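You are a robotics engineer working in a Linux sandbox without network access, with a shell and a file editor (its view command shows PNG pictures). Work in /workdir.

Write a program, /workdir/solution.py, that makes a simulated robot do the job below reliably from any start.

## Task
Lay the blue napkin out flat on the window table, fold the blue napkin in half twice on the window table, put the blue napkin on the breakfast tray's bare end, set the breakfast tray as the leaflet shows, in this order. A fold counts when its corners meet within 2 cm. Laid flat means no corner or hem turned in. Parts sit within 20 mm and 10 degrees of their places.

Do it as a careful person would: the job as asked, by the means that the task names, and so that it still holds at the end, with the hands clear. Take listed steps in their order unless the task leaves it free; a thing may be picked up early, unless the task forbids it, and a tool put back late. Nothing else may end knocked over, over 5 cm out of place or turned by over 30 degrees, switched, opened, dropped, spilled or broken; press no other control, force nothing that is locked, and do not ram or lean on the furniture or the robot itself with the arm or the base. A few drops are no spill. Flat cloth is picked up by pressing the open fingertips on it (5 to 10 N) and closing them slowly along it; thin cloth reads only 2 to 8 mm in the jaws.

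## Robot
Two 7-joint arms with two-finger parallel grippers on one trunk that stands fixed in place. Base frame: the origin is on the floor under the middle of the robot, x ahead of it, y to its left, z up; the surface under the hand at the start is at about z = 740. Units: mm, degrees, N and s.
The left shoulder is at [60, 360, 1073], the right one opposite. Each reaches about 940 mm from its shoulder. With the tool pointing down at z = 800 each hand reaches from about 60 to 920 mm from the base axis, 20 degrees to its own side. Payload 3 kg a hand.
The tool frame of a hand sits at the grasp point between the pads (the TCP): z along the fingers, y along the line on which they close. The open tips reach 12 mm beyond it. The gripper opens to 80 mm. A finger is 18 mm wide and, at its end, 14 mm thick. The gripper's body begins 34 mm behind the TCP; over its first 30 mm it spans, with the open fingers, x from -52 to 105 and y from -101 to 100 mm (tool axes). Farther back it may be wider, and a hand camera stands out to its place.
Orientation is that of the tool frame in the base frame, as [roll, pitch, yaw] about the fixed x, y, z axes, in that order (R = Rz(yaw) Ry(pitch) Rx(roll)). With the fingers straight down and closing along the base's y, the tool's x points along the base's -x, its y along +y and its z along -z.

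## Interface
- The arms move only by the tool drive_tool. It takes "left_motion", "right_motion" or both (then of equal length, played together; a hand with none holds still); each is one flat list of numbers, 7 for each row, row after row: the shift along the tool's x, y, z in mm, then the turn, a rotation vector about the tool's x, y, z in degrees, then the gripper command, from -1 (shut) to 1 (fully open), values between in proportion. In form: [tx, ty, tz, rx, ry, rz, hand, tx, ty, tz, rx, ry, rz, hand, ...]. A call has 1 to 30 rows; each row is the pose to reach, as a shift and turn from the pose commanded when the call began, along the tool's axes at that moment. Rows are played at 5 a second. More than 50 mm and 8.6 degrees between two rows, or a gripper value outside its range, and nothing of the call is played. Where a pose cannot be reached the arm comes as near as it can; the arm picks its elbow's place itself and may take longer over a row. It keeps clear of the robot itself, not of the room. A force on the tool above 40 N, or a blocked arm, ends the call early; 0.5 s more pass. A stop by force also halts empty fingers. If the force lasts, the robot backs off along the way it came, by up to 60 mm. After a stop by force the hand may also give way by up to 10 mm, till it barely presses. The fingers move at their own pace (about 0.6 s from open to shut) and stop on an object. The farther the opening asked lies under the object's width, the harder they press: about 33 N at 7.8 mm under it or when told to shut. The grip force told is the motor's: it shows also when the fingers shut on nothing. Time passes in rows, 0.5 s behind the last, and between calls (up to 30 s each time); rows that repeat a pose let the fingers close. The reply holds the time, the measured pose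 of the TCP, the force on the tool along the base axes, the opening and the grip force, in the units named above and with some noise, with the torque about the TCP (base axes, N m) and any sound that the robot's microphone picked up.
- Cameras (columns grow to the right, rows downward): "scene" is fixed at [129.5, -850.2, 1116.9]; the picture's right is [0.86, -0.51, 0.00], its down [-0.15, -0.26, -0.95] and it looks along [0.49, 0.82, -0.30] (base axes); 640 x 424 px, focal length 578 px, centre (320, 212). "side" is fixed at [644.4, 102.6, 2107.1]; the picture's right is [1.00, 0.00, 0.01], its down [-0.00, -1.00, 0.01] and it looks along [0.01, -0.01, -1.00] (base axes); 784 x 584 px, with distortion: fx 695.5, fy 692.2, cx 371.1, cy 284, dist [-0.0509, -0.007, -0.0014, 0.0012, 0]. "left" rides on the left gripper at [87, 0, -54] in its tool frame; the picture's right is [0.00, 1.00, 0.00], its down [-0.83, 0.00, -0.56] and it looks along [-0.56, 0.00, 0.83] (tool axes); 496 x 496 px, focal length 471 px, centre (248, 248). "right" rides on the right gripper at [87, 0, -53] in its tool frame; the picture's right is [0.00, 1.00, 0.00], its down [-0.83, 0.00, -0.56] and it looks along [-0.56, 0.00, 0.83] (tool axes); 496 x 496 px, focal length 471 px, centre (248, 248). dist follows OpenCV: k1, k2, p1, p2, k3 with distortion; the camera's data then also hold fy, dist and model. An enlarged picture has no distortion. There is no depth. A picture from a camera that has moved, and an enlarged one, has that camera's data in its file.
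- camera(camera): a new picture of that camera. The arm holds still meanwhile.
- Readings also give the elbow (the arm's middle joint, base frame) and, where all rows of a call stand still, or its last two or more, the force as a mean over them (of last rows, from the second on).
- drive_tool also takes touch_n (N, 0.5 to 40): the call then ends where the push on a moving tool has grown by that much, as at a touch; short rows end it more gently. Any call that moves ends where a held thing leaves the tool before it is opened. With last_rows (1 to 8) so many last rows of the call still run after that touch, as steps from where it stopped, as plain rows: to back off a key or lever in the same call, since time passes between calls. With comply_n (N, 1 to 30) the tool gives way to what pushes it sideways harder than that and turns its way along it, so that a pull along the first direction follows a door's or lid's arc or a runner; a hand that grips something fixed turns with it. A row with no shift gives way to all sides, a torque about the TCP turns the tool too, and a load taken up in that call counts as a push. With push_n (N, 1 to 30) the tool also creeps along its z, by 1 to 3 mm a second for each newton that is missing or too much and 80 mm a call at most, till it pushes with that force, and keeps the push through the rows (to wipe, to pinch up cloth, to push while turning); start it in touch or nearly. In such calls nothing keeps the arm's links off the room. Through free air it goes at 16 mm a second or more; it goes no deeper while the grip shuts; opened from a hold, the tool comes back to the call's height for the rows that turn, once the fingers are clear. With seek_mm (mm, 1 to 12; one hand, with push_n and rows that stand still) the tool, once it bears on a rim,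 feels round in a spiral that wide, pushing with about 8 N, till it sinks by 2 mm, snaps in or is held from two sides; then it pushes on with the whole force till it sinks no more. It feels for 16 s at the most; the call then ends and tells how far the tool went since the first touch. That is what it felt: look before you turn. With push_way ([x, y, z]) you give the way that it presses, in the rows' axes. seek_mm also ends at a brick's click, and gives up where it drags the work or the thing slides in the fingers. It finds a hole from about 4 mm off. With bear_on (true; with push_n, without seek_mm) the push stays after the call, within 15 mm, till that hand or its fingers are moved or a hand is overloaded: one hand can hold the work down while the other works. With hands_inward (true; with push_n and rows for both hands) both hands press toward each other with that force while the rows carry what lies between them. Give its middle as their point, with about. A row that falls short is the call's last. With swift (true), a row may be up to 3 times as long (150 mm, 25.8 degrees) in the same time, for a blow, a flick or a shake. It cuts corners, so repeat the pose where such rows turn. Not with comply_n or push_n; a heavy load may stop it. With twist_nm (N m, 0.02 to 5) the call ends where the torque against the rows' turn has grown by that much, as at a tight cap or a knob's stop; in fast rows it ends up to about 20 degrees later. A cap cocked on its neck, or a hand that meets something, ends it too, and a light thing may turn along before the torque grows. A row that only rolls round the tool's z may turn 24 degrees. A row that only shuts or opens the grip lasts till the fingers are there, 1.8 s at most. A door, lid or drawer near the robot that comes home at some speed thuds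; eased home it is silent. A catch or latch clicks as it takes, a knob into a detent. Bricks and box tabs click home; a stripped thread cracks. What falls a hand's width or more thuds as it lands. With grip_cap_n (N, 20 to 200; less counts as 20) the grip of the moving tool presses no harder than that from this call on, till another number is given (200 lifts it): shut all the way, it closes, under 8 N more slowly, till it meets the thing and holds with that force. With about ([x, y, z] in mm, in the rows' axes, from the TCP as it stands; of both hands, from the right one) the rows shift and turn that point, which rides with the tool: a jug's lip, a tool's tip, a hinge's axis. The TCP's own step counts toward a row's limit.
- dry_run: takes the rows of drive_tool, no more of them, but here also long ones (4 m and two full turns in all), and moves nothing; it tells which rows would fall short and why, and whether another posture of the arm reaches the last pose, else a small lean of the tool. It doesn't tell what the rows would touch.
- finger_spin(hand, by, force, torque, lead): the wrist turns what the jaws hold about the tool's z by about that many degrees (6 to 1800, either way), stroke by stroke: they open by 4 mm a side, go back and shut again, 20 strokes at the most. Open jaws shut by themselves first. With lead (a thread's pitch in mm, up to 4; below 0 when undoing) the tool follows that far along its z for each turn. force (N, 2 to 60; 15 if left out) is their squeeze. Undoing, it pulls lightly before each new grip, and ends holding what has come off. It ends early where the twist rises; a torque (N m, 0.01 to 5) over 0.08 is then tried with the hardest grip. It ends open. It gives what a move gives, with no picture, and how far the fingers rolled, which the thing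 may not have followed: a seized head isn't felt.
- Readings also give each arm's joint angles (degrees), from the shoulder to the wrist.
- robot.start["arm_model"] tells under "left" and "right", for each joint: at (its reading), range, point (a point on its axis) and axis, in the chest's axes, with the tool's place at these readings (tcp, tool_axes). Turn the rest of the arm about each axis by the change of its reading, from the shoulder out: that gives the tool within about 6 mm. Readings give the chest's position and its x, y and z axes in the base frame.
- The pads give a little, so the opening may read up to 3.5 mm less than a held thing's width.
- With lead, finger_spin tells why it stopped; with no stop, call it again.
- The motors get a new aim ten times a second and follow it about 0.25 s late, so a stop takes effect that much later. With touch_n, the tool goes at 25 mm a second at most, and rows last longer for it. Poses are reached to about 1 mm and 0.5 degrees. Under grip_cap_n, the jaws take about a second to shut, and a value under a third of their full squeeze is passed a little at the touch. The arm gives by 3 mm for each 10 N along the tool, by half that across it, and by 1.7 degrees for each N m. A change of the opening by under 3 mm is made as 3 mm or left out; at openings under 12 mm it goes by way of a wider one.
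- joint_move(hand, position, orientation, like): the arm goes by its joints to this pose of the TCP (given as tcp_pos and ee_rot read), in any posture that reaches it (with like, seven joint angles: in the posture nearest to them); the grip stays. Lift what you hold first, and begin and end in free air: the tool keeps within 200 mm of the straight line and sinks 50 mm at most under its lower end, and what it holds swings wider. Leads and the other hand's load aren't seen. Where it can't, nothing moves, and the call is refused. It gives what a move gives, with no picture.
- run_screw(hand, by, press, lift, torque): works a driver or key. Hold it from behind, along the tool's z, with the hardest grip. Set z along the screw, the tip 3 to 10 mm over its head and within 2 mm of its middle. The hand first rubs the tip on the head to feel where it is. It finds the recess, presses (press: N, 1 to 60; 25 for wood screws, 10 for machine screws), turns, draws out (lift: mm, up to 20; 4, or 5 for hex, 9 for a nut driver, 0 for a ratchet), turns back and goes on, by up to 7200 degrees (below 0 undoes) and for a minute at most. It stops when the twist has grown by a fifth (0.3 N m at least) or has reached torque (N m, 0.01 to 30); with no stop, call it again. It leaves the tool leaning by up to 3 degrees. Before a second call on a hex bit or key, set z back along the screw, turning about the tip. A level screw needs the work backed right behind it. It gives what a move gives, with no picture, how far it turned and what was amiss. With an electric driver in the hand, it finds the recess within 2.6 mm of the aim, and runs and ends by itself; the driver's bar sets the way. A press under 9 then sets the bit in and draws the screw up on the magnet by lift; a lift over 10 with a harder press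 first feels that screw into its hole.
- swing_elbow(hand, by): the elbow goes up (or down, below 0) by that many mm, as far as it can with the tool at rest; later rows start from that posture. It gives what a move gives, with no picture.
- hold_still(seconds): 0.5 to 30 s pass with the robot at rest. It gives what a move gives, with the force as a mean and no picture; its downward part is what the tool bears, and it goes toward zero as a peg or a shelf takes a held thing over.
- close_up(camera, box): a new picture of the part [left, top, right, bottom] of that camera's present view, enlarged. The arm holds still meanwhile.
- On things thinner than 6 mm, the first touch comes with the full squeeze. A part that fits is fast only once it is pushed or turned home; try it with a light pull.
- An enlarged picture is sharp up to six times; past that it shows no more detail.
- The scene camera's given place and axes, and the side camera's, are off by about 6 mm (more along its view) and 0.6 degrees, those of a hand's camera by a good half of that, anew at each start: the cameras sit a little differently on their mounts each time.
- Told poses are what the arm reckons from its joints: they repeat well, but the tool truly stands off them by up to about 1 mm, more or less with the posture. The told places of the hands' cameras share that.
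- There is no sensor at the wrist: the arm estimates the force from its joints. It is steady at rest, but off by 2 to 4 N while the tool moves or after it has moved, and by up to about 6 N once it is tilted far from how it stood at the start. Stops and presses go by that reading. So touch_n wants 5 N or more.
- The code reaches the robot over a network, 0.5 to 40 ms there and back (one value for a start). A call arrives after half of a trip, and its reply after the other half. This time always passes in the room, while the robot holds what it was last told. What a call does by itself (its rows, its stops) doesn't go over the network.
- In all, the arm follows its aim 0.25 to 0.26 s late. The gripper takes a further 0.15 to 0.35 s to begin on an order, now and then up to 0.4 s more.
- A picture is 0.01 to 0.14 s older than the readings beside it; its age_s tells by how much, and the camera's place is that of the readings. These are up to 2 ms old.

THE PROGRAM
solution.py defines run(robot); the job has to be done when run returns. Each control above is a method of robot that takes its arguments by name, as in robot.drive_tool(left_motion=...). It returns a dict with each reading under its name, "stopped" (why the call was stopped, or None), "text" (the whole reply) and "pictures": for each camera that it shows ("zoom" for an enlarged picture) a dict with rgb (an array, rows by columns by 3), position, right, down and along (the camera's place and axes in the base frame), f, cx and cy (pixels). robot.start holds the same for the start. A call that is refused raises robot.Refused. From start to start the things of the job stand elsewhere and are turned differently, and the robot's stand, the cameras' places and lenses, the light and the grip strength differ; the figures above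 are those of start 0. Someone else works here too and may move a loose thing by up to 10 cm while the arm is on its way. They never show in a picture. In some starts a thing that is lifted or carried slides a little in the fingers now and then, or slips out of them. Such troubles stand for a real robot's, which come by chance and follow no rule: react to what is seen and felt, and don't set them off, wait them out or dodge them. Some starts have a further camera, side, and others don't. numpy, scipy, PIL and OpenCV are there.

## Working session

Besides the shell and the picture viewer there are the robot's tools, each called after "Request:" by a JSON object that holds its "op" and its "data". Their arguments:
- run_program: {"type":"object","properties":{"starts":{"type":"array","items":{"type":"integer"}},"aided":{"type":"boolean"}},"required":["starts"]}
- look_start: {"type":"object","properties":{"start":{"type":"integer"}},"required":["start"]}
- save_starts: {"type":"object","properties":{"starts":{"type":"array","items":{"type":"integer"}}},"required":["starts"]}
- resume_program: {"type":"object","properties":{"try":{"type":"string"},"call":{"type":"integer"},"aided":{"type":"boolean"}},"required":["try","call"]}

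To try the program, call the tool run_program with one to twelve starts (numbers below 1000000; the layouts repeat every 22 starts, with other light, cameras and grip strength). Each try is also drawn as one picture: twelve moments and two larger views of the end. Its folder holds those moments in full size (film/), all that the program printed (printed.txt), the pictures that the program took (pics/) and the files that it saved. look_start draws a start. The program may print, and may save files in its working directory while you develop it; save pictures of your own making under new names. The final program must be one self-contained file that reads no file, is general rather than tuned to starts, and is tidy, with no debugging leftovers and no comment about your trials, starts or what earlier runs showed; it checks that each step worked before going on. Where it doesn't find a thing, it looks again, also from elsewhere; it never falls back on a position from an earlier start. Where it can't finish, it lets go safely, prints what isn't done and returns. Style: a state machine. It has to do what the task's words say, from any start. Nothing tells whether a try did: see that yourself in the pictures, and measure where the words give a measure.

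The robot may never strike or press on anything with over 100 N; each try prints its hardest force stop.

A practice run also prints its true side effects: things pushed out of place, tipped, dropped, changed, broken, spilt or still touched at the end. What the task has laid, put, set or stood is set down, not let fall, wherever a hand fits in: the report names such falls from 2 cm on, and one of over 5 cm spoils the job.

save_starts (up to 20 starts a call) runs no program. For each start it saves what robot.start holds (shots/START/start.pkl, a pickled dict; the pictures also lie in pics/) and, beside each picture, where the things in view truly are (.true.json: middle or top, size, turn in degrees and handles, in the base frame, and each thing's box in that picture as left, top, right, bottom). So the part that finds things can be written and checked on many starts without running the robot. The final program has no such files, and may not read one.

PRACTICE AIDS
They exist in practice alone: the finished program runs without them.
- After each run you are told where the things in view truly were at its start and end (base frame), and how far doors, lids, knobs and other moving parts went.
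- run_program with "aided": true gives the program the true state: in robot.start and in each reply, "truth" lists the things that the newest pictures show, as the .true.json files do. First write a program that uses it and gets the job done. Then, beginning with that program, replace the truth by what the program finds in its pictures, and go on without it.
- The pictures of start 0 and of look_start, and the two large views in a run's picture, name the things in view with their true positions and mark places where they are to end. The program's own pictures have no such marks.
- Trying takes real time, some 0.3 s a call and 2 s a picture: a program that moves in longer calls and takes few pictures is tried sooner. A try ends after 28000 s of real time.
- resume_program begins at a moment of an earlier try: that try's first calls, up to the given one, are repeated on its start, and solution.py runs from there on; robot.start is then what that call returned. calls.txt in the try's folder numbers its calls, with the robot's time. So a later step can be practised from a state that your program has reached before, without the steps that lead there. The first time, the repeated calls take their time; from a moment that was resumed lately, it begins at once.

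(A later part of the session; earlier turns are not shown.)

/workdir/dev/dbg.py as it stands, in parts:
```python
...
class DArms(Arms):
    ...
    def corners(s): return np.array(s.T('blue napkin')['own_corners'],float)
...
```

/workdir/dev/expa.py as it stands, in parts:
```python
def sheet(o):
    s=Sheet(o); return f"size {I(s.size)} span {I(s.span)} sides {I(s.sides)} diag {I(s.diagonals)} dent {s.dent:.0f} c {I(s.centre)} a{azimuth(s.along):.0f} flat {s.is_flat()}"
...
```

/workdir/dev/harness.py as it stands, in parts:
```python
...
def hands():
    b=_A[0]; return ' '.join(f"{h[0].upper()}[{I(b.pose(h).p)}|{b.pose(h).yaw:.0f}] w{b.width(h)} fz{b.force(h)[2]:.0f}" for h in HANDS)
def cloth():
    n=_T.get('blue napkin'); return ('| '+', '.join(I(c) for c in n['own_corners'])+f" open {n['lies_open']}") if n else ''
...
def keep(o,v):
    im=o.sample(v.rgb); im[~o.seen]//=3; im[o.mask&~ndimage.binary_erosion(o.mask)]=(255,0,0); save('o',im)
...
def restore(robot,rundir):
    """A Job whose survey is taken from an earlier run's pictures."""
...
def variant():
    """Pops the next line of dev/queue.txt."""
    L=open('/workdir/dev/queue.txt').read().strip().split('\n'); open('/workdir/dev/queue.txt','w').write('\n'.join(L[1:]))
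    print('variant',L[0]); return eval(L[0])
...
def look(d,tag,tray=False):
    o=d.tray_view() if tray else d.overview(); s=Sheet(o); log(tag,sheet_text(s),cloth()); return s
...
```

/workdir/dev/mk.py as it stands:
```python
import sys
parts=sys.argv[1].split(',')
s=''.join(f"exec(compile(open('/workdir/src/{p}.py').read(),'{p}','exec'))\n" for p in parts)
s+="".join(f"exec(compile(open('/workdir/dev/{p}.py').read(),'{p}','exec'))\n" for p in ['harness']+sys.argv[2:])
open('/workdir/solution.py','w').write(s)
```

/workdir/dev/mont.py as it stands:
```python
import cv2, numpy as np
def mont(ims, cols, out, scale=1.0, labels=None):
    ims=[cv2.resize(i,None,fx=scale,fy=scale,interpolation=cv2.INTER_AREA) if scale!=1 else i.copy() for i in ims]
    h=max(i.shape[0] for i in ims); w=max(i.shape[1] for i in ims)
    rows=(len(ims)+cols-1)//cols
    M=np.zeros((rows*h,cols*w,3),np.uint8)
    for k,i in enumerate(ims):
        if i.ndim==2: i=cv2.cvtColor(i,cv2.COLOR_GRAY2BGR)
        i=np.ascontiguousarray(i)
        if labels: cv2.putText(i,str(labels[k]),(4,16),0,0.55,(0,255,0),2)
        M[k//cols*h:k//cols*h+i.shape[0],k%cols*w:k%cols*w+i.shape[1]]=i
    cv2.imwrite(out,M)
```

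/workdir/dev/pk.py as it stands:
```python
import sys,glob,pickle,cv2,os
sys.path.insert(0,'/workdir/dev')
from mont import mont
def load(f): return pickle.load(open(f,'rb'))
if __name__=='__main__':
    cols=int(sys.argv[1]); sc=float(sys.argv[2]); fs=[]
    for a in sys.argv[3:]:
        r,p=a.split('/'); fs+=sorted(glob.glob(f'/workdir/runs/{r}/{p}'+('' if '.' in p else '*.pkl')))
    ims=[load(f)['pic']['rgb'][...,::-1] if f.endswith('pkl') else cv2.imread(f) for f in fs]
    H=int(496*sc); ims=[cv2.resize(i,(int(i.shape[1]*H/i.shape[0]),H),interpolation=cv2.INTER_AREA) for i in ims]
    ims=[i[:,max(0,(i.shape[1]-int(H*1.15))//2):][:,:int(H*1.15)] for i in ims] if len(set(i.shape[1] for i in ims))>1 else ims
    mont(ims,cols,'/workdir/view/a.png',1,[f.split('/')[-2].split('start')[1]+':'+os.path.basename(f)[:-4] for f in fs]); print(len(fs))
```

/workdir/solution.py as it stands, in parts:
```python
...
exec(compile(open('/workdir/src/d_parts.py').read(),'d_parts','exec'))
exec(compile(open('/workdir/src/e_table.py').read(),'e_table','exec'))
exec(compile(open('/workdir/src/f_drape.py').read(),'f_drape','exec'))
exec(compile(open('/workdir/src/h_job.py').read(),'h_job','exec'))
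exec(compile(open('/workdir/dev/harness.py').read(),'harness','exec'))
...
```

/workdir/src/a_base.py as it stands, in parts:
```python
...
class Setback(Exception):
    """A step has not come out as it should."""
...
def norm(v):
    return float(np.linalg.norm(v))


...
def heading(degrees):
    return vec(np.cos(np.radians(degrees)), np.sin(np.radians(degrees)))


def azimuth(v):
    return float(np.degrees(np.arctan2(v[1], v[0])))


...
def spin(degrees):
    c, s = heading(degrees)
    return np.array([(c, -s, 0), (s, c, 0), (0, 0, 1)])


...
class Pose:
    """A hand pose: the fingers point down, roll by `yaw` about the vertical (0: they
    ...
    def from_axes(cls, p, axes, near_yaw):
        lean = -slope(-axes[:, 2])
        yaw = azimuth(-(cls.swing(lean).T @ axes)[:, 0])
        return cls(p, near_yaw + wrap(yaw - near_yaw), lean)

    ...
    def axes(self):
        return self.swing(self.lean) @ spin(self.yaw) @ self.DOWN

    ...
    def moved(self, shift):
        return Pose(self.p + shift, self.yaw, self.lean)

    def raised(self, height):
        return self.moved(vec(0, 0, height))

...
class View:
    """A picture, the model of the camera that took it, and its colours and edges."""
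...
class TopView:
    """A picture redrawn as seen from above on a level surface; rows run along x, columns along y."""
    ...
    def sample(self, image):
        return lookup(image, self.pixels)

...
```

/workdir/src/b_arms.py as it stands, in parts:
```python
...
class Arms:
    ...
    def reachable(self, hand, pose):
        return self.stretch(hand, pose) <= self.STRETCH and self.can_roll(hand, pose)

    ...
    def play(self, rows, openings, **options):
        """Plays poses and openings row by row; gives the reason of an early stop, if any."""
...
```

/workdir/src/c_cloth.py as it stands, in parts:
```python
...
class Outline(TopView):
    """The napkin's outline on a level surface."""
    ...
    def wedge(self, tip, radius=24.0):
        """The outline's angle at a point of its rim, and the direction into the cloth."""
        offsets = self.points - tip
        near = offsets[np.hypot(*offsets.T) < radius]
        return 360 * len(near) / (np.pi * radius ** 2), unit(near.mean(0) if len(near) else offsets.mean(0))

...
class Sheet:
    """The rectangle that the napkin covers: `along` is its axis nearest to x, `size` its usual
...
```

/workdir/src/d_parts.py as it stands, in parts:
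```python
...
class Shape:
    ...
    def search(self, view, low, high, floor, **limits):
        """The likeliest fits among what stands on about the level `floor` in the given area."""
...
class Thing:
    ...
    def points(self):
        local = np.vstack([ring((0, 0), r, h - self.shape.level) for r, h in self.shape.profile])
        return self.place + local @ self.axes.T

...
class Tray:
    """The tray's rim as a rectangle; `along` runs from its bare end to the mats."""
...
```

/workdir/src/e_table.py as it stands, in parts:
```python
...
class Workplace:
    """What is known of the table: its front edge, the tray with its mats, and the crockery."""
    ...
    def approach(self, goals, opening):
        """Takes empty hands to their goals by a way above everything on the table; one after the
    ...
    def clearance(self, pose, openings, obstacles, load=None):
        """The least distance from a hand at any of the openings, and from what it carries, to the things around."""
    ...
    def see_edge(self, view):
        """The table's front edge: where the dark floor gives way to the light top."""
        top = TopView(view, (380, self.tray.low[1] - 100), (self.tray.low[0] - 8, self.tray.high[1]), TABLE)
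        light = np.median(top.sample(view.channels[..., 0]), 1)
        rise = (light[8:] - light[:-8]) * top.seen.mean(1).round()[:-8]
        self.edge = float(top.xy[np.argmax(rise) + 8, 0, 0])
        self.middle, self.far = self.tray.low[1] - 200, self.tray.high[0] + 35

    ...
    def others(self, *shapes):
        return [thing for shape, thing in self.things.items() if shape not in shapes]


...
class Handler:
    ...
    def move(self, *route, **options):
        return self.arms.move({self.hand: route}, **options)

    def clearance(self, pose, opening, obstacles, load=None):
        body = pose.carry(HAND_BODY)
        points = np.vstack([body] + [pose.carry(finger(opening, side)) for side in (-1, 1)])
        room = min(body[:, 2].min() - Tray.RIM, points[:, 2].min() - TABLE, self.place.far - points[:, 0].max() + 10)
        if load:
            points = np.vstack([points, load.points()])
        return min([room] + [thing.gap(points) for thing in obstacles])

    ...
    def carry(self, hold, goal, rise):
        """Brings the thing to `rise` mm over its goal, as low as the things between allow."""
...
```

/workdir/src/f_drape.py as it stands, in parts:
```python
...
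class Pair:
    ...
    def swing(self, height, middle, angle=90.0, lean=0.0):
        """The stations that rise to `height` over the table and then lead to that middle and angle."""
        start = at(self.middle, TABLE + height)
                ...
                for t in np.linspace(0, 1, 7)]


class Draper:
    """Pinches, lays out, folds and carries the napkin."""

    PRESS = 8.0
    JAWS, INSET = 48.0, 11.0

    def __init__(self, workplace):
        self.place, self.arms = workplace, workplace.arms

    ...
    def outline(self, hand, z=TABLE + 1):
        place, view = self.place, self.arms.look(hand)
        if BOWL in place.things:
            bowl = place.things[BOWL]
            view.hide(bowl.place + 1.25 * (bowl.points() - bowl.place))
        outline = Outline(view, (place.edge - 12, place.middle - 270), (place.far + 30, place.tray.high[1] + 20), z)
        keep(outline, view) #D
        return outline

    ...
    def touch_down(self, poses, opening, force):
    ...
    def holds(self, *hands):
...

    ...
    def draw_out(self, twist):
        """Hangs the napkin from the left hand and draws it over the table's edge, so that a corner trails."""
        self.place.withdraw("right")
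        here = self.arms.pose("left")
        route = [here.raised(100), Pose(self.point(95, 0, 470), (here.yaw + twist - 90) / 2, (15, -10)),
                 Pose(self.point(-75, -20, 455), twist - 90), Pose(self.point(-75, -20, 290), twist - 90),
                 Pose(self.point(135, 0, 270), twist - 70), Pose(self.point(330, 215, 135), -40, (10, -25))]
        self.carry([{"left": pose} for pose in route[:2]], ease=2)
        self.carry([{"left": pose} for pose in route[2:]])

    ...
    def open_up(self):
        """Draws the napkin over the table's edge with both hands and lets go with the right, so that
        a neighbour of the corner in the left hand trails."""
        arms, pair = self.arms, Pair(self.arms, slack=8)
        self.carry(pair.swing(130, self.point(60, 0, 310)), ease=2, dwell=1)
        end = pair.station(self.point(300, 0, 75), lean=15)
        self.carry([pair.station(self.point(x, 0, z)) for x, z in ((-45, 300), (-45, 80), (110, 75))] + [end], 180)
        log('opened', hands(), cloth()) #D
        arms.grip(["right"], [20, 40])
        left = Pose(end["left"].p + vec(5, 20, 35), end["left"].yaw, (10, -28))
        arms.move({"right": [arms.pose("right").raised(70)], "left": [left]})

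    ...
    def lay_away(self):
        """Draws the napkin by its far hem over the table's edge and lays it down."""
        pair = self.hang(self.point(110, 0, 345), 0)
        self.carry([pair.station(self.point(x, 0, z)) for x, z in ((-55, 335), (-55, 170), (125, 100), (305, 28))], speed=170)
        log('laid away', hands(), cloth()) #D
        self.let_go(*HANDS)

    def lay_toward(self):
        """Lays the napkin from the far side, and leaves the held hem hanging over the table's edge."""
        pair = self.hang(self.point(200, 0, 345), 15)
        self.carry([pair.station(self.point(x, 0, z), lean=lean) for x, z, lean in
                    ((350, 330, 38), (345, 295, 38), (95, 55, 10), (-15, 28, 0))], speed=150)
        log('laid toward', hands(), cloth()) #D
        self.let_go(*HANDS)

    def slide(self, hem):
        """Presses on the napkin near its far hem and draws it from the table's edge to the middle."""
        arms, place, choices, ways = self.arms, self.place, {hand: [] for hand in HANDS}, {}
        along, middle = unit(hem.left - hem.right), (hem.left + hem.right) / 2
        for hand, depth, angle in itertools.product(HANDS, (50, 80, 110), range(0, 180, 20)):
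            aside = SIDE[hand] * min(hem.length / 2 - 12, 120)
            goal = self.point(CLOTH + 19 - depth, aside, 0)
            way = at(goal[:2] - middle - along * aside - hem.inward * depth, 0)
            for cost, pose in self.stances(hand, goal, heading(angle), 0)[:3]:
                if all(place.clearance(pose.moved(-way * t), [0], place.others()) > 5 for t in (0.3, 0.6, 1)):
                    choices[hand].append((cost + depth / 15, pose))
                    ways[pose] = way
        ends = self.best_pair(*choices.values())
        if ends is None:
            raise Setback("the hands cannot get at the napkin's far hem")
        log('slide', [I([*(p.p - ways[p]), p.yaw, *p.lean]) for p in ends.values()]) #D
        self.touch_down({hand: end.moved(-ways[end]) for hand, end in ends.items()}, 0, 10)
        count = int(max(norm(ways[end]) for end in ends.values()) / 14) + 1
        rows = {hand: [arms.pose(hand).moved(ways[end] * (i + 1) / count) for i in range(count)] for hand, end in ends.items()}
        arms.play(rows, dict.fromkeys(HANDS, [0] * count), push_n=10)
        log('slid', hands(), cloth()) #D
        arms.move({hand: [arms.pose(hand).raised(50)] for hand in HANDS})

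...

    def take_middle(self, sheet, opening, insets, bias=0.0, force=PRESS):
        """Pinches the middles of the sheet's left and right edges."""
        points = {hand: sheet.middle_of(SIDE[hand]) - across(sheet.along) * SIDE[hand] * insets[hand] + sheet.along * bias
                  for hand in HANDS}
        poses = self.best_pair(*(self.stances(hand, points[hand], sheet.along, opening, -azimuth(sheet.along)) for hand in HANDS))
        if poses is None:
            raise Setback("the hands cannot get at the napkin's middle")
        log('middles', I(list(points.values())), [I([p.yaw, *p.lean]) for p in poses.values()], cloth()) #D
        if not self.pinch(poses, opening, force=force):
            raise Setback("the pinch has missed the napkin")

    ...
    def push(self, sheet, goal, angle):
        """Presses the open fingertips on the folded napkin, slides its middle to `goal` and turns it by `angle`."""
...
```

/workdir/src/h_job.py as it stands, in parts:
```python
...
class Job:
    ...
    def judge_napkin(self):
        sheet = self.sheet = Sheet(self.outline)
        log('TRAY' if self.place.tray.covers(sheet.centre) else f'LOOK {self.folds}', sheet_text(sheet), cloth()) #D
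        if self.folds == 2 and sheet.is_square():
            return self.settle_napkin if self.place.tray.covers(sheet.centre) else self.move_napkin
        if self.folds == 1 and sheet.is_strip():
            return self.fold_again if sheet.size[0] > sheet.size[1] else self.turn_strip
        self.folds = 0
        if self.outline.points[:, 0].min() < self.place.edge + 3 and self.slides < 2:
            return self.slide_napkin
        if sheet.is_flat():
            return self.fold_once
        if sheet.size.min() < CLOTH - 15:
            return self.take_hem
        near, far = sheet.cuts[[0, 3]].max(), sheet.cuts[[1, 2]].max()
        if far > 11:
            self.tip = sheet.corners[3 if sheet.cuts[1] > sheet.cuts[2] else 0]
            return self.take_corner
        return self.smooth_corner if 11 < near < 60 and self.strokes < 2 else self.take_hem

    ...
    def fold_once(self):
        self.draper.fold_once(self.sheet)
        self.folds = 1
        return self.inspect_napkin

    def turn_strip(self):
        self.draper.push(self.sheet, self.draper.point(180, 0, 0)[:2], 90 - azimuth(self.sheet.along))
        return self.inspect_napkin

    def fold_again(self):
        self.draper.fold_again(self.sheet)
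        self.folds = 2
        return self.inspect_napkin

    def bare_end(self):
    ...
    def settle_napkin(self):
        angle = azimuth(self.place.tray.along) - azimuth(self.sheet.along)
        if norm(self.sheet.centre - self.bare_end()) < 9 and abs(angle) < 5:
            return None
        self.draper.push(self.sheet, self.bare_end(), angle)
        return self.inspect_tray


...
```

Request:
{"op": "resume_program", "data": {"try": "024_start20", "call": 72, "aided": true}}

```text
start 20: the program ran to its end; ended at 169 s after 21 calls; force stops 1, the hardest at 40 N; side effects: none; picture: runs/029_start20/film.png
truly, at the start (base frame, mm): blue napkin middle [765.0, -26.0, 758.0], its own corners [[758.0, 8.0, 741.0], [855.0, 34.0, 743.0], [709.0, -93.0, 741.0], [655.0, -81.0, 754.0]], 21% lying open; window table top [925.0, -50.0, 740.0], turned -90.0 degrees; breakfast tray's bare end top [673.0, 275.0, 747.0], turned -90.0 degrees; coffee bowl middle [765.0, -325.0, 782.0], turned -90.0 degrees; egg cup middle [790.0, -515.0, 761.0], turned -173.0 degrees; butter pot middle [575.0, -247.0, 760.0], turned -71.0 degrees; boiled egg middle [715.0, -420.0, 780.0], turned -90.0 degrees; butter pot lid middle [632.0, -405.0, 767.0], turned -90.0 degrees; breakfast tray middle [745.0, 275.0, 750.0], turned -90.0 degrees; crockery board middle [710.0, -360.0, 751.0], turned -90.0 degrees; breakfast leaflet middle [1077.0, -12.0, 873.0], turned -87.0 degrees
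truly, at the end (base frame, mm): blue napkin middle [627.0, -32.0, 742.0], its own corners [[550.0, -194.0, 742.0], [551.0, 132.0, 742.0], [545.0, 135.0, 741.0], [542.0, -195.0, 741.0]], 52% lying open; window table top [925.0, -50.0, 740.0], turned -90.0 degrees; breakfast tray's bare end top [673.0, 275.0, 747.0], turned -90.0 degrees; coffee bowl middle [765.0, -325.0, 782.0], turned -90.0 degrees; egg cup middle [790.0, -515.0, 761.0], turned -173.0 degrees; butter pot middle [575.0, -247.0, 760.0], turned -71.0 degrees; boiled egg middle [715.0, -420.0, 780.0], turned -90.0 degrees; butter pot lid middle [632.0, -405.0, 767.0], turned -90.0 degrees; crockery board middle [710.0, -360.0, 751.0], turned -90.0 degrees
truly, parts that move: brown carton back bottom flap turns from 90 (shut) to 0 (open) degrees: 0 at the start, 0 to 0 on the way, 0 at the end; brown carton right bottom flap turns from 90 (shut) to 0 (open) degrees: -0 at the start, -0 to -0 on the way, -0 at the end; brown carton left bottom flap turns from 90 (shut) to 0 (open) degrees: 0 at the start, 0 to 0 on the way, 0 at the end; brown carton front bottom flap turns from 90 (shut) to 0 (open) degrees: 0 at the start, 0 to 0 on the way, 0 at the end; brown carton back wall turns from 90 (shut) to 0 (open) degrees: 178 at the start, 178 to 178 on the way, 178 at the end; brown carton left wall turns from 90 (shut) to 0 (open) degrees: 2 at the start, 2 to 2 on the way, 2 at the end
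variant (30,1,(290,100),((195,140,0),(105,85,-10),(18,22,50)))
```

```bash
cd /workdir; cut -c1-300 runs/029_start20/log.txt; python dev/pk.py 3 0.9 "029_start20/p*.pkl"
```

```text
#1 129s LOOK 0 size 331 325 span 338 334 sides 322 326 318 327 diag 455 459 cuts 4 3 4 2 dent 5 c 698 -40 a0 flat True gaps 321 326 331 335 464 465 | 536 -203 742, 532 123 741, 867 122 741, 867 -199 745 open 0.99
#5 137s pulled L[552 72 754|-90] w0.0 fz9 R[551 -153 754|90] w0.0 fz8 | 500 -203 739, 505 123 723, 832 123 741, 830 -202 745 open 0.97
#7 142s at L[510 109 728|-90] w43.7 fz0 R[510 -189 729|90] w44.3 fz3 | 500 -203 732, 507 123 719, 831 123 741, 829 -202 745 open 0.96
#8 144s scooped L[510 108 763|-90] w43.7 fz1 R[510 -188 763|90] w44.1 fz4 | 499 -202 744, 496 122 741, 831 123 741, 829 -202 745 open 0.97
#9 146s   STOP stopped in row 6 (right hand): the force on the tool passed its limit at 40 N (the readings are from after the stop); the commanded pose is now the measured one L[508 109 744|-90] w1.8 fz1 R[508 -188 744|90] w1.6 fz4
#9 146s clamped L[508 109 744|-90] w1.8 fz1 R[508 -188 744|90] w1.6 fz4 | 499 -201 744, 496 123 745, 831 123 741, 829 -202 745 open 0.97
#12 150s hangs L[565 112 1086|-90] w1.8 fz-0 R[564 -182 1086|90] w1.6 fz-1 | 564 -196 1094, 565 126 1096, 538 129 761, 552 -198 762 open 0.11
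#13 154s dragged L[816 112 840|-90] w1.8 fz1 R[815 -183 840|90] w1.6 fz1 | 815 -197 848, 816 127 851, 548 135 741, 546 -196 741 open 0.81
#14 157s over L[630 110 825|-90] w1.8 fz1 R[631 -183 825|90] w1.6 fz1 | 632 -196 833, 632 124 836, 548 135 741, 546 -196 741 open 0.52
#17 162s back L[566 117 762|-90] w1.8 fz-0 R[564 -178 762|90] w1.6 fz2 | 558 -191 767, 559 131 769, 548 135 741, 545 -196 741 open 0.51
#19 165s free | 550 -194 742, 551 132 742, 545 135 741, 542 -195 741 open 0.52
#21 170s LOOK 1 size 167 332 span 172 339 sides 326 162 336 163 diag 369 369 cuts 4 1 0 3 dent 4 c 626 -31 a-1 flat False gaps 7 8 326 327 329 330 | 550 -194 742, 551 132 742, 545 135 741, 542 -195 741 open 0.52
6
```

View /workdir/view/a.png

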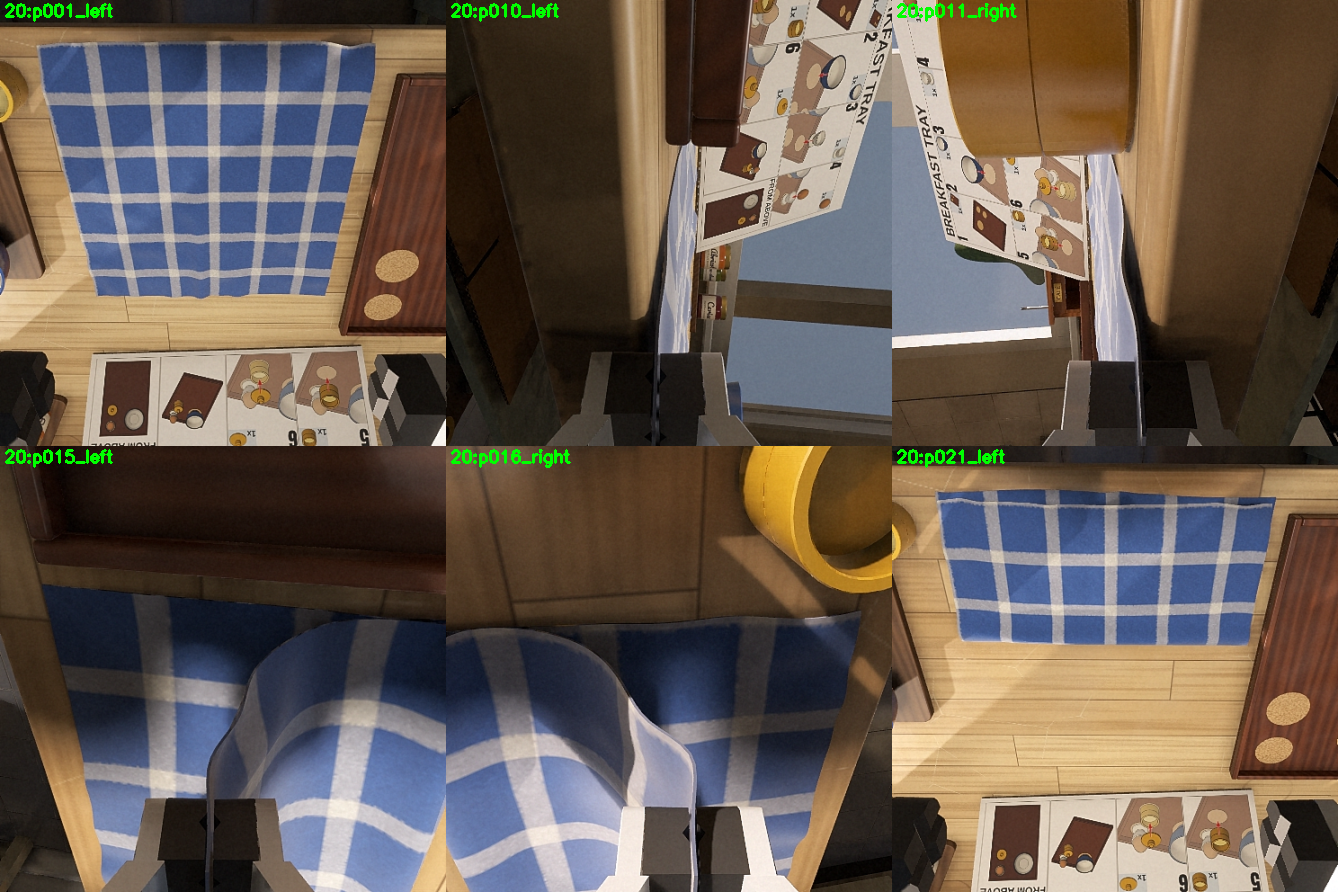

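```bash
cd /workdir; cat > dev/eg.py <<'E'
import glob,pickle,re,sys
for p in 'a_base b_arms c_cloth d_parts e_table'.split(): exec(open(f'/workdir/src/{p}.py').read())
for d in sorted(glob.glob('/workdir/runs/024_start*')+glob.glob('/workdir/runs/019_start*')):
    L=open(d+'/log.txt').read(); e=re.search(r'edge (\S+) mid (\S+) lane (\S+)',L); out=[]
    for n in re.findall(r'#(\d+) \S+ LOOK . size 3\d\d 3\d\d',L)[-1:]:
        q=pickle.load(open(f'{d}/p{int(n):03d}_left.pkl','rb')); ax=Rotation.from_euler('xyz',q['now']['left_ee_rot'],degrees=True).as_matrix()
        v=View(q['pic'],ax@q['mount']['left']); mid=float(e.group(2))
        s=Sheet(Outline(v,(508,mid-270),(950,mid+400),741)); c=np.array([t for t in q['truth'] if t['name']=='blue napkin'][0]['own_corners'],float)
        err=[s.corners[i]-c[np.argmin(np.hypot(*(c[:,:2]-s.corners[i]).T)),:2] for i in range(4)]
        top=TopView(v,(495,mid-120),(545,mid+160),740,0.5); light=np.median(top.sample(v.channels[...,0]),1); rise=light[4:]-light[:-4]
        out.append(f"edge2 {top.xy[np.argmax(rise)+2,0,0]:.1f} cam {v.origin[0]:.0f} corners {np.round(err).astype(int).tolist()} mount {np.round(q['mount']['left'],1)}")
    print(d[-11:],e.group(1),*out)
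E
python dev/eg.py
```

```text
/019_start0 521.0
/019_start1 521.0 edge2 496.0 cam 444 corners [[0, -2], [-4, 9], [6, 2], [0, 4]] mount [ 3.5  1.3 -4.7]
019_start10 518.0 edge2 512.5 cam 446 corners [[-7, -2], [-9, 2], [38, 25], [-6, -2]] mount [ 1.1  1.2 -1.8]
019_start11 521.0 edge2 496.5 cam 447 corners [[0, -2], [0, -2], [-2, 0], [2, 2]] mount [ 3.6  1.9 -1.8]
/019_start2 521.0 edge2 501.0 cam 452 corners [[0, -6], [-2, -4], [-2, -4], [2, -4]] mount [-2.4  0.8 -0.1]
/019_start3 522.0 edge2 503.5 cam 455 corners [[-2, 4], [13, -18], [-2, -2], [1, 3]] mount [-4.3 -1.2  2.2]
/019_start4 522.0 edge2 499.0 cam 451 corners [[3, -2], [10, 2], [-3, 2], [2, -1]] mount [-1.4 -3.3  6.1]
/019_start5 522.0 edge2 501.5 cam 452 corners [[-4, 0], [0, 4], [-4, 4], [2, 0]] mount [-2.7 -3.7  3.8]
/019_start6 522.0 edge2 498.5 cam 448 corners [[3, 3], [3, 0], [2, -1], [-44, 54]] mount [ 2.6 -2.5 -4.2]
/019_start7 520.0 edge2 498.0 cam 447 corners [[2, 1], [36, -39], [-4, 5], [5, -1]] mount [0.2 2.  1.4]
/019_start8 520.0 edge2 497.0 cam 449 corners [[-4, 0], [40, -32], [-6, 0], [-2, 10]] mount [0.1 0.9 0.3]
/019_start9 521.0 edge2 497.5 cam 449 corners [[-3, -2], [1, -3], [-1, 1], [3, 3]] mount [-1.6 -2.   4.7]
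024_start12 521.0 edge2 497.5 cam 447 corners [[3, 2], [1, 5], [-3, 5], [0, 5]] mount [ 2.4 -1.5 -8.9]
024_start13 520.0 edge2 516.0 cam 444 corners [[-2, -2], [2, 0], [-4, 0], [0, -6]] mount [ 3.7  1.7 -2.7]
024_start14 521.0
024_start15 523.0
024_start16 521.0 edge2 497.0 cam 449 corners [[6, 2], [4, -1], [-4, 1], [0, -3]] mount [ 0.2 -3.2 -3.2]
024_start17 519.0 edge2 496.0 cam 446 corners [[-5, 0], [-2, 1], [-6, 0], [0, 1]] mount [0.8 1.6 0.2]
024_start18 520.0 edge2 500.5 cam 452 corners [[-2, 4], [4, -4], [-4, 4], [-8, 6]] mount [-2.5  0.1 -3.4]
024_start19 523.0 edge2 497.5 cam 448 corners [[6, 3], [2, 2], [21, 36], [4, 2]] mount [ 3.3 -1.4 -3.9]
024_start20 519.0 edge2 496.0 cam 445 corners [[-2, 2], [-4, -2], [-4, 2], [2, 0]] mount [ 1.4  4.  -1.2]
024_start21 521.0 edge2 496.0 cam 446 corners [[4, -8], [1, 2], [-2, 0], [-2, 1]] mount [ 2.9  2.5 -1.8]
024_start22 522.0 edge2 498.0 cam 450 corners [[0, -2], [3, -6], [-1, 0], [0, 2]] mount [ 2.2  5.1 -4.6]
024_start25 522.0 edge2 499.0 cam 449 corners [[1, 7], [5, -5], [4, 33], [-52, 31]] mount [ 1.7  0.2 -2.6]
```

```bash
cd /workdir; mkdir -p old/src024 && cp src/*.py old/src024/ && python - <<'E'
s=open('src/f_drape.py').read()
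s=s[:s.index("    def take_middle(")]
s+='''    def shove(self, sheet, spots, goal, angle):
        """Presses fingertips on the napkin, at `spots` given in its own axes from its middle, then slides
        the middle to `goal` and turns it by `angle`. A single hand does so with open jaws."""
        arms, place, opening = self.arms, self.place, 80 * (len(spots) == 1)

        def course(hand, end, count):
            return [Pose(at(sheet.centre + (goal - sheet.centre) * t + spin(angle * t)[:2, :2] @ (spots[hand] @ sheet.axes), end.p[2]),
                         end.yaw - angle * (1 - t), end.lean) for t in np.linspace(0, 1, count)]

        def feasible(hand, end):
            return all(arms.reachable(hand, pose.moved(6 * pose.axes[:, 2])) and place.clearance(pose, [opening], place.others()) > 4
                       for pose in course(hand, end, 4)[:-1])

        choices = []
        for hand, spot in spots.items():
            point = goal + spin(angle)[:2, :2] @ (spot @ sheet.axes)
            stances = [stance for way in range(0, 180, 90 if opening else 30)
                       for stance in self.stances(hand, point, heading(way), opening, -angle)[:6]]
            choices.append([(cost, course(hand, end, 4)) for cost, end in stances if feasible(hand, end)])
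        for choice in sorted(itertools.product(*choices), key=lambda choice: sum(cost for cost, _ in choice)):
            courses = dict(zip(spots, (poses for _, poses in choice)))
            if opening or all(map(arms.apart, *courses.values())):
                break
        else:
            raise Setback("the hands cannot get at the napkin")
        log('shove', [I([*c[0].p, c[0].yaw, *c[0].lean]) for c in courses.values()]) #D
        self.touch_down({hand: poses[0] for hand, poses in courses.items()}, opening, self.PRESS)
        count = 2 + int(max(abs(angle) / 6.5, *(norm(poses[-1].p - poses[0].p) / 11 for poses in courses.values())))
        rows = {hand: [pose.moved(arms.pose(hand).p - poses[0].p) for pose in course(hand, poses[-1], count + 1)[1:]]
                for hand, poses in courses.items()}
        arms.play(rows, dict.fromkeys(spots, [opening] * count), push_n=self.PRESS)
        log('shoved', hands(), cloth()) #D
        arms.move({hand: [arms.pose(hand).raised(50)] for hand in spots})

    def turn(self, sheet):
        """Turns the strip till its length points away from the robot."""
        spots = {"left": vec(-50, 95), "right": vec(50, -95)}
        self.shove(sheet, spots, self.point(178, 0, 0)[:2], -90 - azimuth(sheet.along))

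    def clamp(self, sheet, hands):
        """Slides the near hem out over the table's edge, scoops it up with the lower fingers and takes it
        by its faces: at its ends with two hands, at its middle with one."""
        arms, (length, width) = self.arms, sheet.size
        spots = {hand: vec(Clamp.OVERHANG + 25 - length / 2, SIDE[hand] * 110) for hand in HANDS} if width > 250 else {
            "left": vec(Clamp.OVERHANG + 30 - length / 2, 0)}
        self.shove(sheet, spots, self.point(length / 2 - Clamp.OVERHANG, 0, 0)[:2], -azimuth(sheet.along))
        clamp = Clamp(self, hands, width)

        def route(*stops):
            return {hand: [clamp.station(*stop)[hand] for stop in stops] for hand in hands}

        self.place.approach(clamp.station(-60, 80, 40), 44)
        x = -clamp.standoff
        if arms.move(route((-55, -12, 85), (x, -12, 85)), speed=150) or arms.move(
                route((x - 3, -2, 85), (x - 10, 10, 85), (x - 14, 23, 85), (x, 23, 85)), speed=50, ease=0):
            raise Setback("a hand has met something at the table's edge")
        widths = np.array([44, 36, 27, 18, 9, 0, 0])
        arms.play(route(*((x, 2 + width / 2, 85) for width in widths[:-1])), dict.fromkeys(hands, widths[1:]))
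        log('clamped', globals()['hands'](), cloth()) #D
        if not self.holds(*hands):
            raise Setback("the jaws have missed the hem")
        return clamp

    def unclamp(self, *hands):
        """Lifts the upper fingers off the hem and draws the lower ones out from under it."""
        arms, poses = self.arms, {hand: self.arms.pose(hand) for hand in hands}
        upward = {hand: pose.axes[:, 1] * np.sign(pose.axes[2, 1]) for hand, pose in poses.items()}
        arms.play({hand: [poses[hand].moved(upward[hand] * rise) for rise in (0, 4, 8, 10)] for hand in hands},
                  dict.fromkeys(hands, [14, 20, 20, 20]))
        arms.move({hand: [arms.pose(hand).moved(shift) for shift in (vec(-40, 0, 14), vec(-55, 0, 80))] for hand in hands}, speed=120)

    def see_corner(self, hand, expected):
        """The near corner of the layer that lies on the table, on that hand's side."""
        view, outward = self.arms.look(hand), vec(-1, SIDE[hand])
        outline = Outline(view, expected - 20 * outward - 65, expected - 20 * outward + 65, TABLE + 1)
        keep(outline, view) #D
        corner = outline.points[np.argmax(outline.points @ outward)]
        inside = outline.points[np.abs(outline.points - corner).max(1) < 45]
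        log('corner', hand, I(corner), 'expected', I(expected), 'box', I(outward * (inside * outward).max(0)), 'wedge', round(outline.wedge(corner)[0])) #D
        return corner

    def fold(self, sheet):
        """Lifts the napkin by its near hem, draws it over the table's edge till half of it lies on the
        table, and brings the held corners back onto the lying ones."""
        clamp = self.clamp(sheet, HANDS)
        self.carry([clamp.station(*stop) for stop in ((-10, 40, 70), (30, 190, 35), (40, 345, 0))], ease=2)
        self.carry([clamp.station(x, z, 0) for x, z in ((-55, 335), (-55, 170), (100, 140), (240, 155))], 170)
        log('dragged', hands(), cloth()) #D
        self.carry([clamp.station(185, 138, 0), clamp.station(100, 85, -18)], 110)
        log('over', hands(), cloth()) #D
        corners = [self.see_corner(hand, self.point(18, SIDE[hand] * sheet.size[1] / 2, 0)[:2]) for hand in HANDS]
        aside = np.mean(corners, 0)[1] - self.place.lane
        self.carry([{hand: clamp.station(corner[0] - self.place.edge + 11, 22, 50)[hand].moved(vec(0, aside, 0))
                     for hand, corner in zip(HANDS, corners)}], 90)
        log('back', hands(), cloth()) #D
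        self.unclamp(*HANDS)

    def shift(self, sheet, goal):
        """Carries the folded napkin by its near hem and lays it on the tray with its middle at `goal`."""
        clamp = self.clamp(sheet, ["left"])
        self.carry([clamp.station(*stop) for stop in ((-10, 35, 70), (40, 130, 50), (90, 195, 35))], 120)
        near = at(goal - vec(sheet.size[0] / 2, 0), Tray.FLOOR) - self.point(0, 0, 0)
        stations = [{"left": clamp.station(x, z, 35)["left"].moved(near)} for x, z in ((168, 185), (162, 140), (88, 85), (22, 24))]
        self.carry(stations[:1], 150, dwell=2)
        self.carry(stations[1:], 100)
        log('shift laid', hands(), cloth()) #D
        self.unclamp("left")
'''
s=s.replace('''class Draper:''','''class Clamp:
    """One hand or both as they hold the napkin's near hem by its faces, the cameras outward."""

    OVERHANG = 31.0

    def __init__(self, draper, hands, width):
        self.draper, self.hands = draper, hands
        self.half = (width / 2 - 15) * (len(hands) - 1)
        self.spread = np.clip((135 - self.half) / 2, 0, 16) * (len(hands) - 1)
        self.standoff = 18 + self.spread / 8

    def station(self, x, z, tilt):
        """Their poses `x` from the table's edge and `z` over its top, the fingers tilted ahead by `tilt`."""
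        upright = {hand: Pose((0, 0, 0), -90 * SIDE[hand], (0, -SIDE[hand] * self.spread)) for hand in self.hands}
        return {hand: Pose.from_axes(self.draper.point(x, SIDE[hand] * self.half, z), Pose.swing((tilt, 0)) @ pose.axes, pose.yaw)
                for hand, pose in upright.items()}


class Draper:''')
open('src/f_drape.py','w').write(s)
s=open('src/e_table.py').read()
s=s.replace('''"""The table's front edge: where the dark floor gives way to the light top."""''','''"""The table's front edge: where the dark floor gives way to the underside of the light top."""''')
s=s.replace("self.tray.high[1]), TABLE)","self.tray.high[1]), TABLE - 30)").replace("np.argmax(rise) + 8","np.argmax(rise) + 4")
open('src/e_table.py','w').write(s)
s=open('src/h_job.py').read()
s=s.replace("self.draper.fold_once(self.sheet)","self.draper.fold(self.sheet)").replace("self.draper.fold_again(self.sheet)","self.draper.fold(self.sheet)")
s=s.replace("self.draper.push(self.sheet, self.draper.point(180, 0, 0)[:2], 90 - azimuth(self.sheet.along))","self.draper.turn(self.sheet)")
s=s.replace("self.draper.push(self.sheet, self.bare_end(), angle)",'self.draper.shove(self.sheet, {"left": vec(0, 0)}, self.bare_end(), angle)')
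open('src/h_job.py','w').write(s)
E
rm -f runs/*/survey.pkl
cat > dev/e8.py <<'E'
def run(robot):
    j=restore(robot,f'{RUN}_start{START}'); d=j.draper
    log('edge',j.place.edge); j.folds=variant(); j.run(j.inspect_napkin)
RUN=open('/workdir/dev/RUN').read().strip()
def dev_stop(job,name): return name in('take_hem','take_corner')
E
echo 024 > dev/RUN; echo 0 > dev/queue.txt; python dev/mk.py a_base,b_arms,c_cloth,d_parts,e_table,f_drape,h_job e8
cat > dev/eg2.py <<'E'
import sys; sys.argv=['']
import glob,pickle,os
for p in 'a_base b_arms c_cloth d_parts e_table'.split(): exec(open(f'/workdir/src/{p}.py').read())
out=[]
for d in sorted(glob.glob('/workdir/runs/024_start*')+glob.glob('/workdir/runs/019_start*')):
    ds=[pickle.load(open(f,'rb')) for f in sorted(glob.glob(d+'/p*.pkl'))[:9]]
    q=ds[[i for i,x in enumerate(ds) if x['cam']=='right'][2]-1]; ax=Rotation.from_euler('xyz',q['now']['left_ee_rot'],degrees=True).as_matrix()
    v=View(q['pic'],ax@q['mount']['left']); w=Workplace(None); w.tray=Tray(v); w.see_edge(v); out.append(w.edge)
print(out)
E
python dev/eg2.py
```

```text
[525.0, 526.0, 522.0, 525.0, 525.0, 526.0, 526.0, 526.0, 526.0, 525.0, 524.0, 525.0, 526.0, 524.0, 525.0, 527.0, 525.0, 523.0, 524.0, 528.0, 523.0, 525.0, 526.0, 526.0]
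```

Request:
{"op": "resume_program", "data": {"try": "024_start20", "call": 72, "aided": true}}

```text
start 20: the program ran to its end; ended at 157 s after 15 calls; force stops 0; side effects: none; picture: runs/030_start20/film.png
truly, at the start (base frame, mm): blue napkin middle [765.0, -26.0, 758.0], its own corners [[758.0, 8.0, 741.0], [855.0, 34.0, 743.0], [709.0, -93.0, 741.0], [655.0, -81.0, 754.0]], 21% lying open; window table top [925.0, -50.0, 740.0], turned -90.0 degrees; breakfast tray's bare end top [673.0, 275.0, 747.0], turned -90.0 degrees; coffee bowl middle [765.0, -325.0, 782.0], turned -90.0 degrees; egg cup middle [790.0, -515.0, 761.0], turned -173.0 degrees; butter pot middle [575.0, -247.0, 760.0], turned -71.0 degrees; boiled egg middle [715.0, -420.0, 780.0], turned -90.0 degrees; butter pot lid middle [632.0, -405.0, 767.0], turned -90.0 degrees; breakfast tray middle [745.0, 275.0, 750.0], turned -90.0 degrees; crockery board middle [710.0, -360.0, 751.0], turned -90.0 degrees; breakfast leaflet middle [1077.0, -12.0, 873.0], turned -87.0 degrees
truly, at the end (base frame, mm): blue napkin middle [705.0, -37.0, 741.0], its own corners [[542.0, -202.0, 742.0], [539.0, 125.0, 741.0], [873.0, 125.0, 741.0], [871.0, -196.0, 745.0]], 99% lying open; window table top [925.0, -50.0, 740.0], turned -90.0 degrees; breakfast tray's bare end top [673.0, 275.0, 747.0], turned -90.0 degrees; coffee bowl middle [765.0, -325.0, 782.0], turned -90.0 degrees; egg cup middle [790.0, -515.0, 761.0], turned -173.0 degrees; butter pot middle [575.0, -247.0, 760.0], turned -71.0 degrees; boiled egg middle [715.0, -420.0, 780.0], turned -90.0 degrees; butter pot lid middle [632.0, -405.0, 767.0], turned -90.0 degrees; crockery board middle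 [710.0, -360.0, 751.0], turned -90.0 degrees
truly, parts that move: brown carton back bottom flap turns from 90 (shut) to 0 (open) degrees: 0 at the start, 0 to 0 on the way, 0 at the end; brown carton right bottom flap turns from 90 (shut) to 0 (open) degrees: -0 at the start, -0 to -0 on the way, -0 at the end; brown carton left bottom flap turns from 90 (shut) to 0 (open) degrees: 0 at the start, 0 to 0 on the way, 0 at the end; brown carton front bottom flap turns from 90 (shut) to 0 (open) degrees: 0 at the start, 0 to 0 on the way, 0 at the end
variant 0
```

```bash
cd /workdir; cut -c1-260 runs/030_start20/log.txt; cat runs/030_start20/printed.txt
```

```text
#0 129s edge 523.0
#1 129s LOOK 0 size 331 326 span 359 334 sides 322 326 317 327 diag 455 459 cuts 5 3 5 3 dent 6 c 698 -40 a0 flat False gaps 321 326 331 335 464 465 | 536 -203 742, 532 123 741, 867 122 741, 867 -199 745 open 0.99
#1 129s slide ['810 79 755 -10 12 -2', '813 -160 755 70 1 4']
#5 140s slid L[819 83 755|-10] w0.0 fz8 R[819 -156 754|70] w0.0 fz8 | 542 -202 742, 539 125 741, 875 124 741, 872 -196 745 open 0.99
#8 145s LOOK 0 size 330 326 span 366 334 sides 323 325 317 327 diag 457 457 cuts 4 4 3 2 dent 5 c 704 -37 a0 flat False gaps 321 327 329 335 462 466 | 542 -202 742, 539 125 741, 874 125 741, 871 -196 745 open 0.99
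#8 145s slide ['819 83 755 -10 12 -2', '818 -157 755 70 1 4']
#12 153s slid L[820 82 755|-10] w0.0 fz8 R[820 -157 754|70] w0.0 fz10 | 542 -202 742, 539 125 741, 874 125 741, 872 -196 745 open 0.99
#15 157s LOOK 0 size 329 326 span 364 334 sides 323 324 317 325 diag 455 456 cuts 4 4 4 3 dent 6 c 703 -38 a0 flat False gaps 321 327 329 334 462 465 | 542 -202 742, 539 125 741, 873 125 741, 871 -196 745 open 0.99
variant 0
```

```bash
cd /workdir; python dev/pk.py 3 0.9 "030_start20/o001.png" "030_start20/p001" "029_start20/o001.png"
```

```text
3
```

View /workdir/view/a.png

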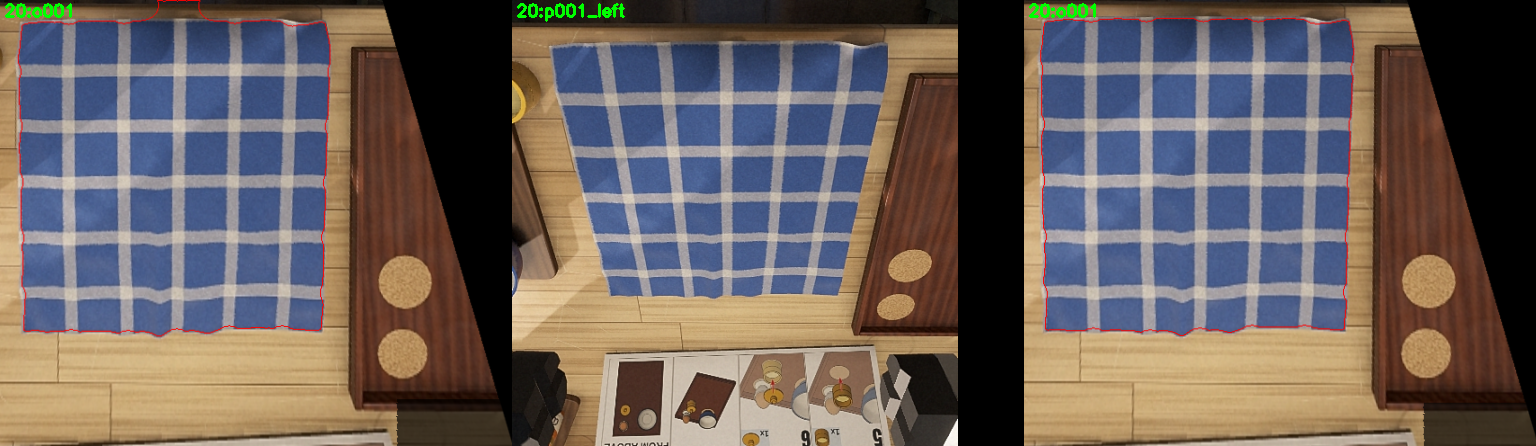

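```bash
cd /workdir; python - <<'E'
s=open('src/f_drape.py').read()
s=s.replace("(place.edge - 12, place.middle - 270)","(place.edge - 3, place.middle - 270)")
s=s.replace("((350, 330, 38), (345, 295, 38), (95, 55, 10), (-15, 28, 0))","((346, 330, 38), (341, 295, 38), (91, 55, 10), (-19, 28, 0))")
s=s.replace("self.point(CLOTH + 19 - depth","self.point(CLOTH + 17 - depth").replace("self.point(300, 0, 75)","self.point(296, 0, 75)").replace("self.point(330, 215, 135)","self.point(326, 215, 135)").replace("(305, 28))","(303, 28))")
s=s.replace("outline = Outline(view, expected - 20 * outward - 65, expected - 20 * outward + 65, TABLE + 1)","middle = expected - 20 * outward\n        outline = Outline(view, (self.place.edge - 1, middle[1] - 65), middle + 65, TABLE + 1)")
open('src/f_drape.py','w').write(s)
s=open('src/h_job.py').read()
s=s.replace("< self.place.edge + 3 and","< self.place.edge and")
open('src/h_job.py','w').write(s)
E
echo 0 > dev/queue.txt
```

```text
(no output)
```

Request:
{"op": "resume_program", "data": {"try": "024_start20", "call": 72, "aided": true}}

```text
start 20: the program ran to its end; ended at 185 s after 27 calls; force stops 0; side effects: none; picture: runs/031_start20/film.png
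truly, at the start (base frame, mm): blue napkin middle [765.0, -26.0, 758.0], its own corners [[758.0, 8.0, 741.0], [855.0, 34.0, 743.0], [709.0, -93.0, 741.0], [655.0, -81.0, 754.0]], 21% lying open; window table top [925.0, -50.0, 740.0], turned -90.0 degrees; breakfast tray's bare end top [673.0, 275.0, 747.0], turned -90.0 degrees; coffee bowl middle [765.0, -325.0, 782.0], turned -90.0 degrees; egg cup middle [790.0, -515.0, 761.0], turned -173.0 degrees; butter pot middle [575.0, -247.0, 760.0], turned -71.0 degrees; boiled egg middle [715.0, -420.0, 780.0], turned -90.0 degrees; butter pot lid middle [632.0, -405.0, 767.0], turned -90.0 degrees; breakfast tray middle [745.0, 275.0, 750.0], turned -90.0 degrees; crockery board middle [710.0, -360.0, 751.0], turned -90.0 degrees; breakfast leaflet middle [1077.0, -12.0, 873.0], turned -87.0 degrees
truly, at the end (base frame, mm): blue napkin middle [786.0, -39.0, 742.0], its own corners [[716.0, -200.0, 743.0], [711.0, 124.0, 742.0], [694.0, 124.0, 741.0], [707.0, -209.0, 741.0]], 52% lying open; window table top [925.0, -50.0, 740.0], turned -90.0 degrees; breakfast tray's bare end top [673.0, 275.0, 747.0], turned -90.0 degrees; coffee bowl middle [765.0, -325.0, 782.0], turned -90.0 degrees; egg cup middle [790.0, -515.0, 761.0], turned -173.0 degrees; butter pot middle [575.0, -247.0, 760.0], turned -71.0 degrees; boiled egg middle [715.0, -420.0, 780.0], turned -90.0 degrees; butter pot lid middle [632.0, -405.0, 767.0], turned -90.0 degrees; crockery board middle [710.0, -360.0, 751.0], turned -90.0 degrees
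truly, parts that move: brown carton back bottom flap turns from 90 (shut) to 0 (open) degrees: 0 at the start, 0 to 0 on the way, 0 at the end; brown carton left bottom flap turns from 90 (shut) to 0 (open) degrees: 0 at the start, 0 to 0 on the way, 0 at the end; brown carton right bottom flap turns from 90 (shut) to 0 (open) degrees: -0 at the start, -0 to -0 on the way, -0 at the end; brown carton front bottom flap turns from 90 (shut) to 0 (open) degrees: 0 at the start, 0 to 0 on the way, 0 at the end
variant 0
```

```bash
cd /workdir; cut -c1-260 runs/031_start20/log.txt; cat runs/031_start20/printed.txt
```

```text
#0 129s edge 523.0
#1 129s LOOK 0 size 331 325 span 338 334 sides 322 326 318 327 diag 455 459 cuts 4 3 4 2 dent 5 c 698 -40 a0 flat True gaps 321 326 331 335 464 465 | 536 -203 742, 532 123 741, 867 122 741, 867 -199 745 open 0.99
#1 129s shove ['588 70 755 -90 0 0', '588 -150 755 60 0 0']
#5 137s shoved L[550 74 753|-90] w0.0 fz7 R[550 -146 754|60] w0.0 fz8 | 497 -199 736, 508 127 717, 830 126 741, 826 -199 745 open 0.96
#10 147s clamped L[505 111 742|-89] w1.8 fz2 R[505 -183 742|90] w1.6 fz7 | 497 -194 743, 504 116 742, 829 126 741, 826 -199 745 open 0.95
#12 154s dragged L[762 112 895|-90] w1.8 fz0 R[763 -184 895|90] w1.6 fz0 | 763 -196 902, 762 118 895, 500 113 732, 515 -216 739 open 0.76
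#13 157s over L[623 112 826|-90] w1.8 fz-1 R[623 -183 825|90] w1.6 fz1 | 625 -195 831, 623 117 826, 515 112 741, 532 -216 741 open 0.55
#14 157s corner left 522 112 expected 541 127 box 522 113 wedge 94
#15 157s corner right 532 -202 expected 541 -198 box 527 -206 wedge 95
#16 162s back L[534 102 762|-90] w1.8 fz-0 R[543 -194 762|90] w1.6 fz3 | 538 -206 765, 534 108 761, 515 112 741, 530 -218 741 open 0.51
#20 170s LOOK 1 size 172 329 span 175 344 sides 327 161 342 165 diag 374 369 cuts 4 -1 -1 4 dent 6 c 606 -47 a0 flat False gaps 13 16 321 322 330 330 | 536 -209 743, 529 112 742, 513 112 741, 527 -218 741 open 0.51
#20 170s slide ['634 75 755 -30 7 -4', '636 -165 755 70 1 4']
#24 179s slid L[816 83 755|-30] w0.0 fz6 R[816 -155 755|70] w0.0 fz9 | 716 -200 743, 711 123 742, 694 124 741, 707 -209 741 open 0.51
#27 185s LOOK 0 size 177 329 span 183 342 sides 328 163 340 175 diag 377 372 cuts 3 2 -2 2 dent 5 c 786 -38 a1 flat False gaps 13 17 324 325 333 333 | 716 -200 743, 711 124 742, 694 124 741, 707 -209 741 open 0.52
variant 0
```

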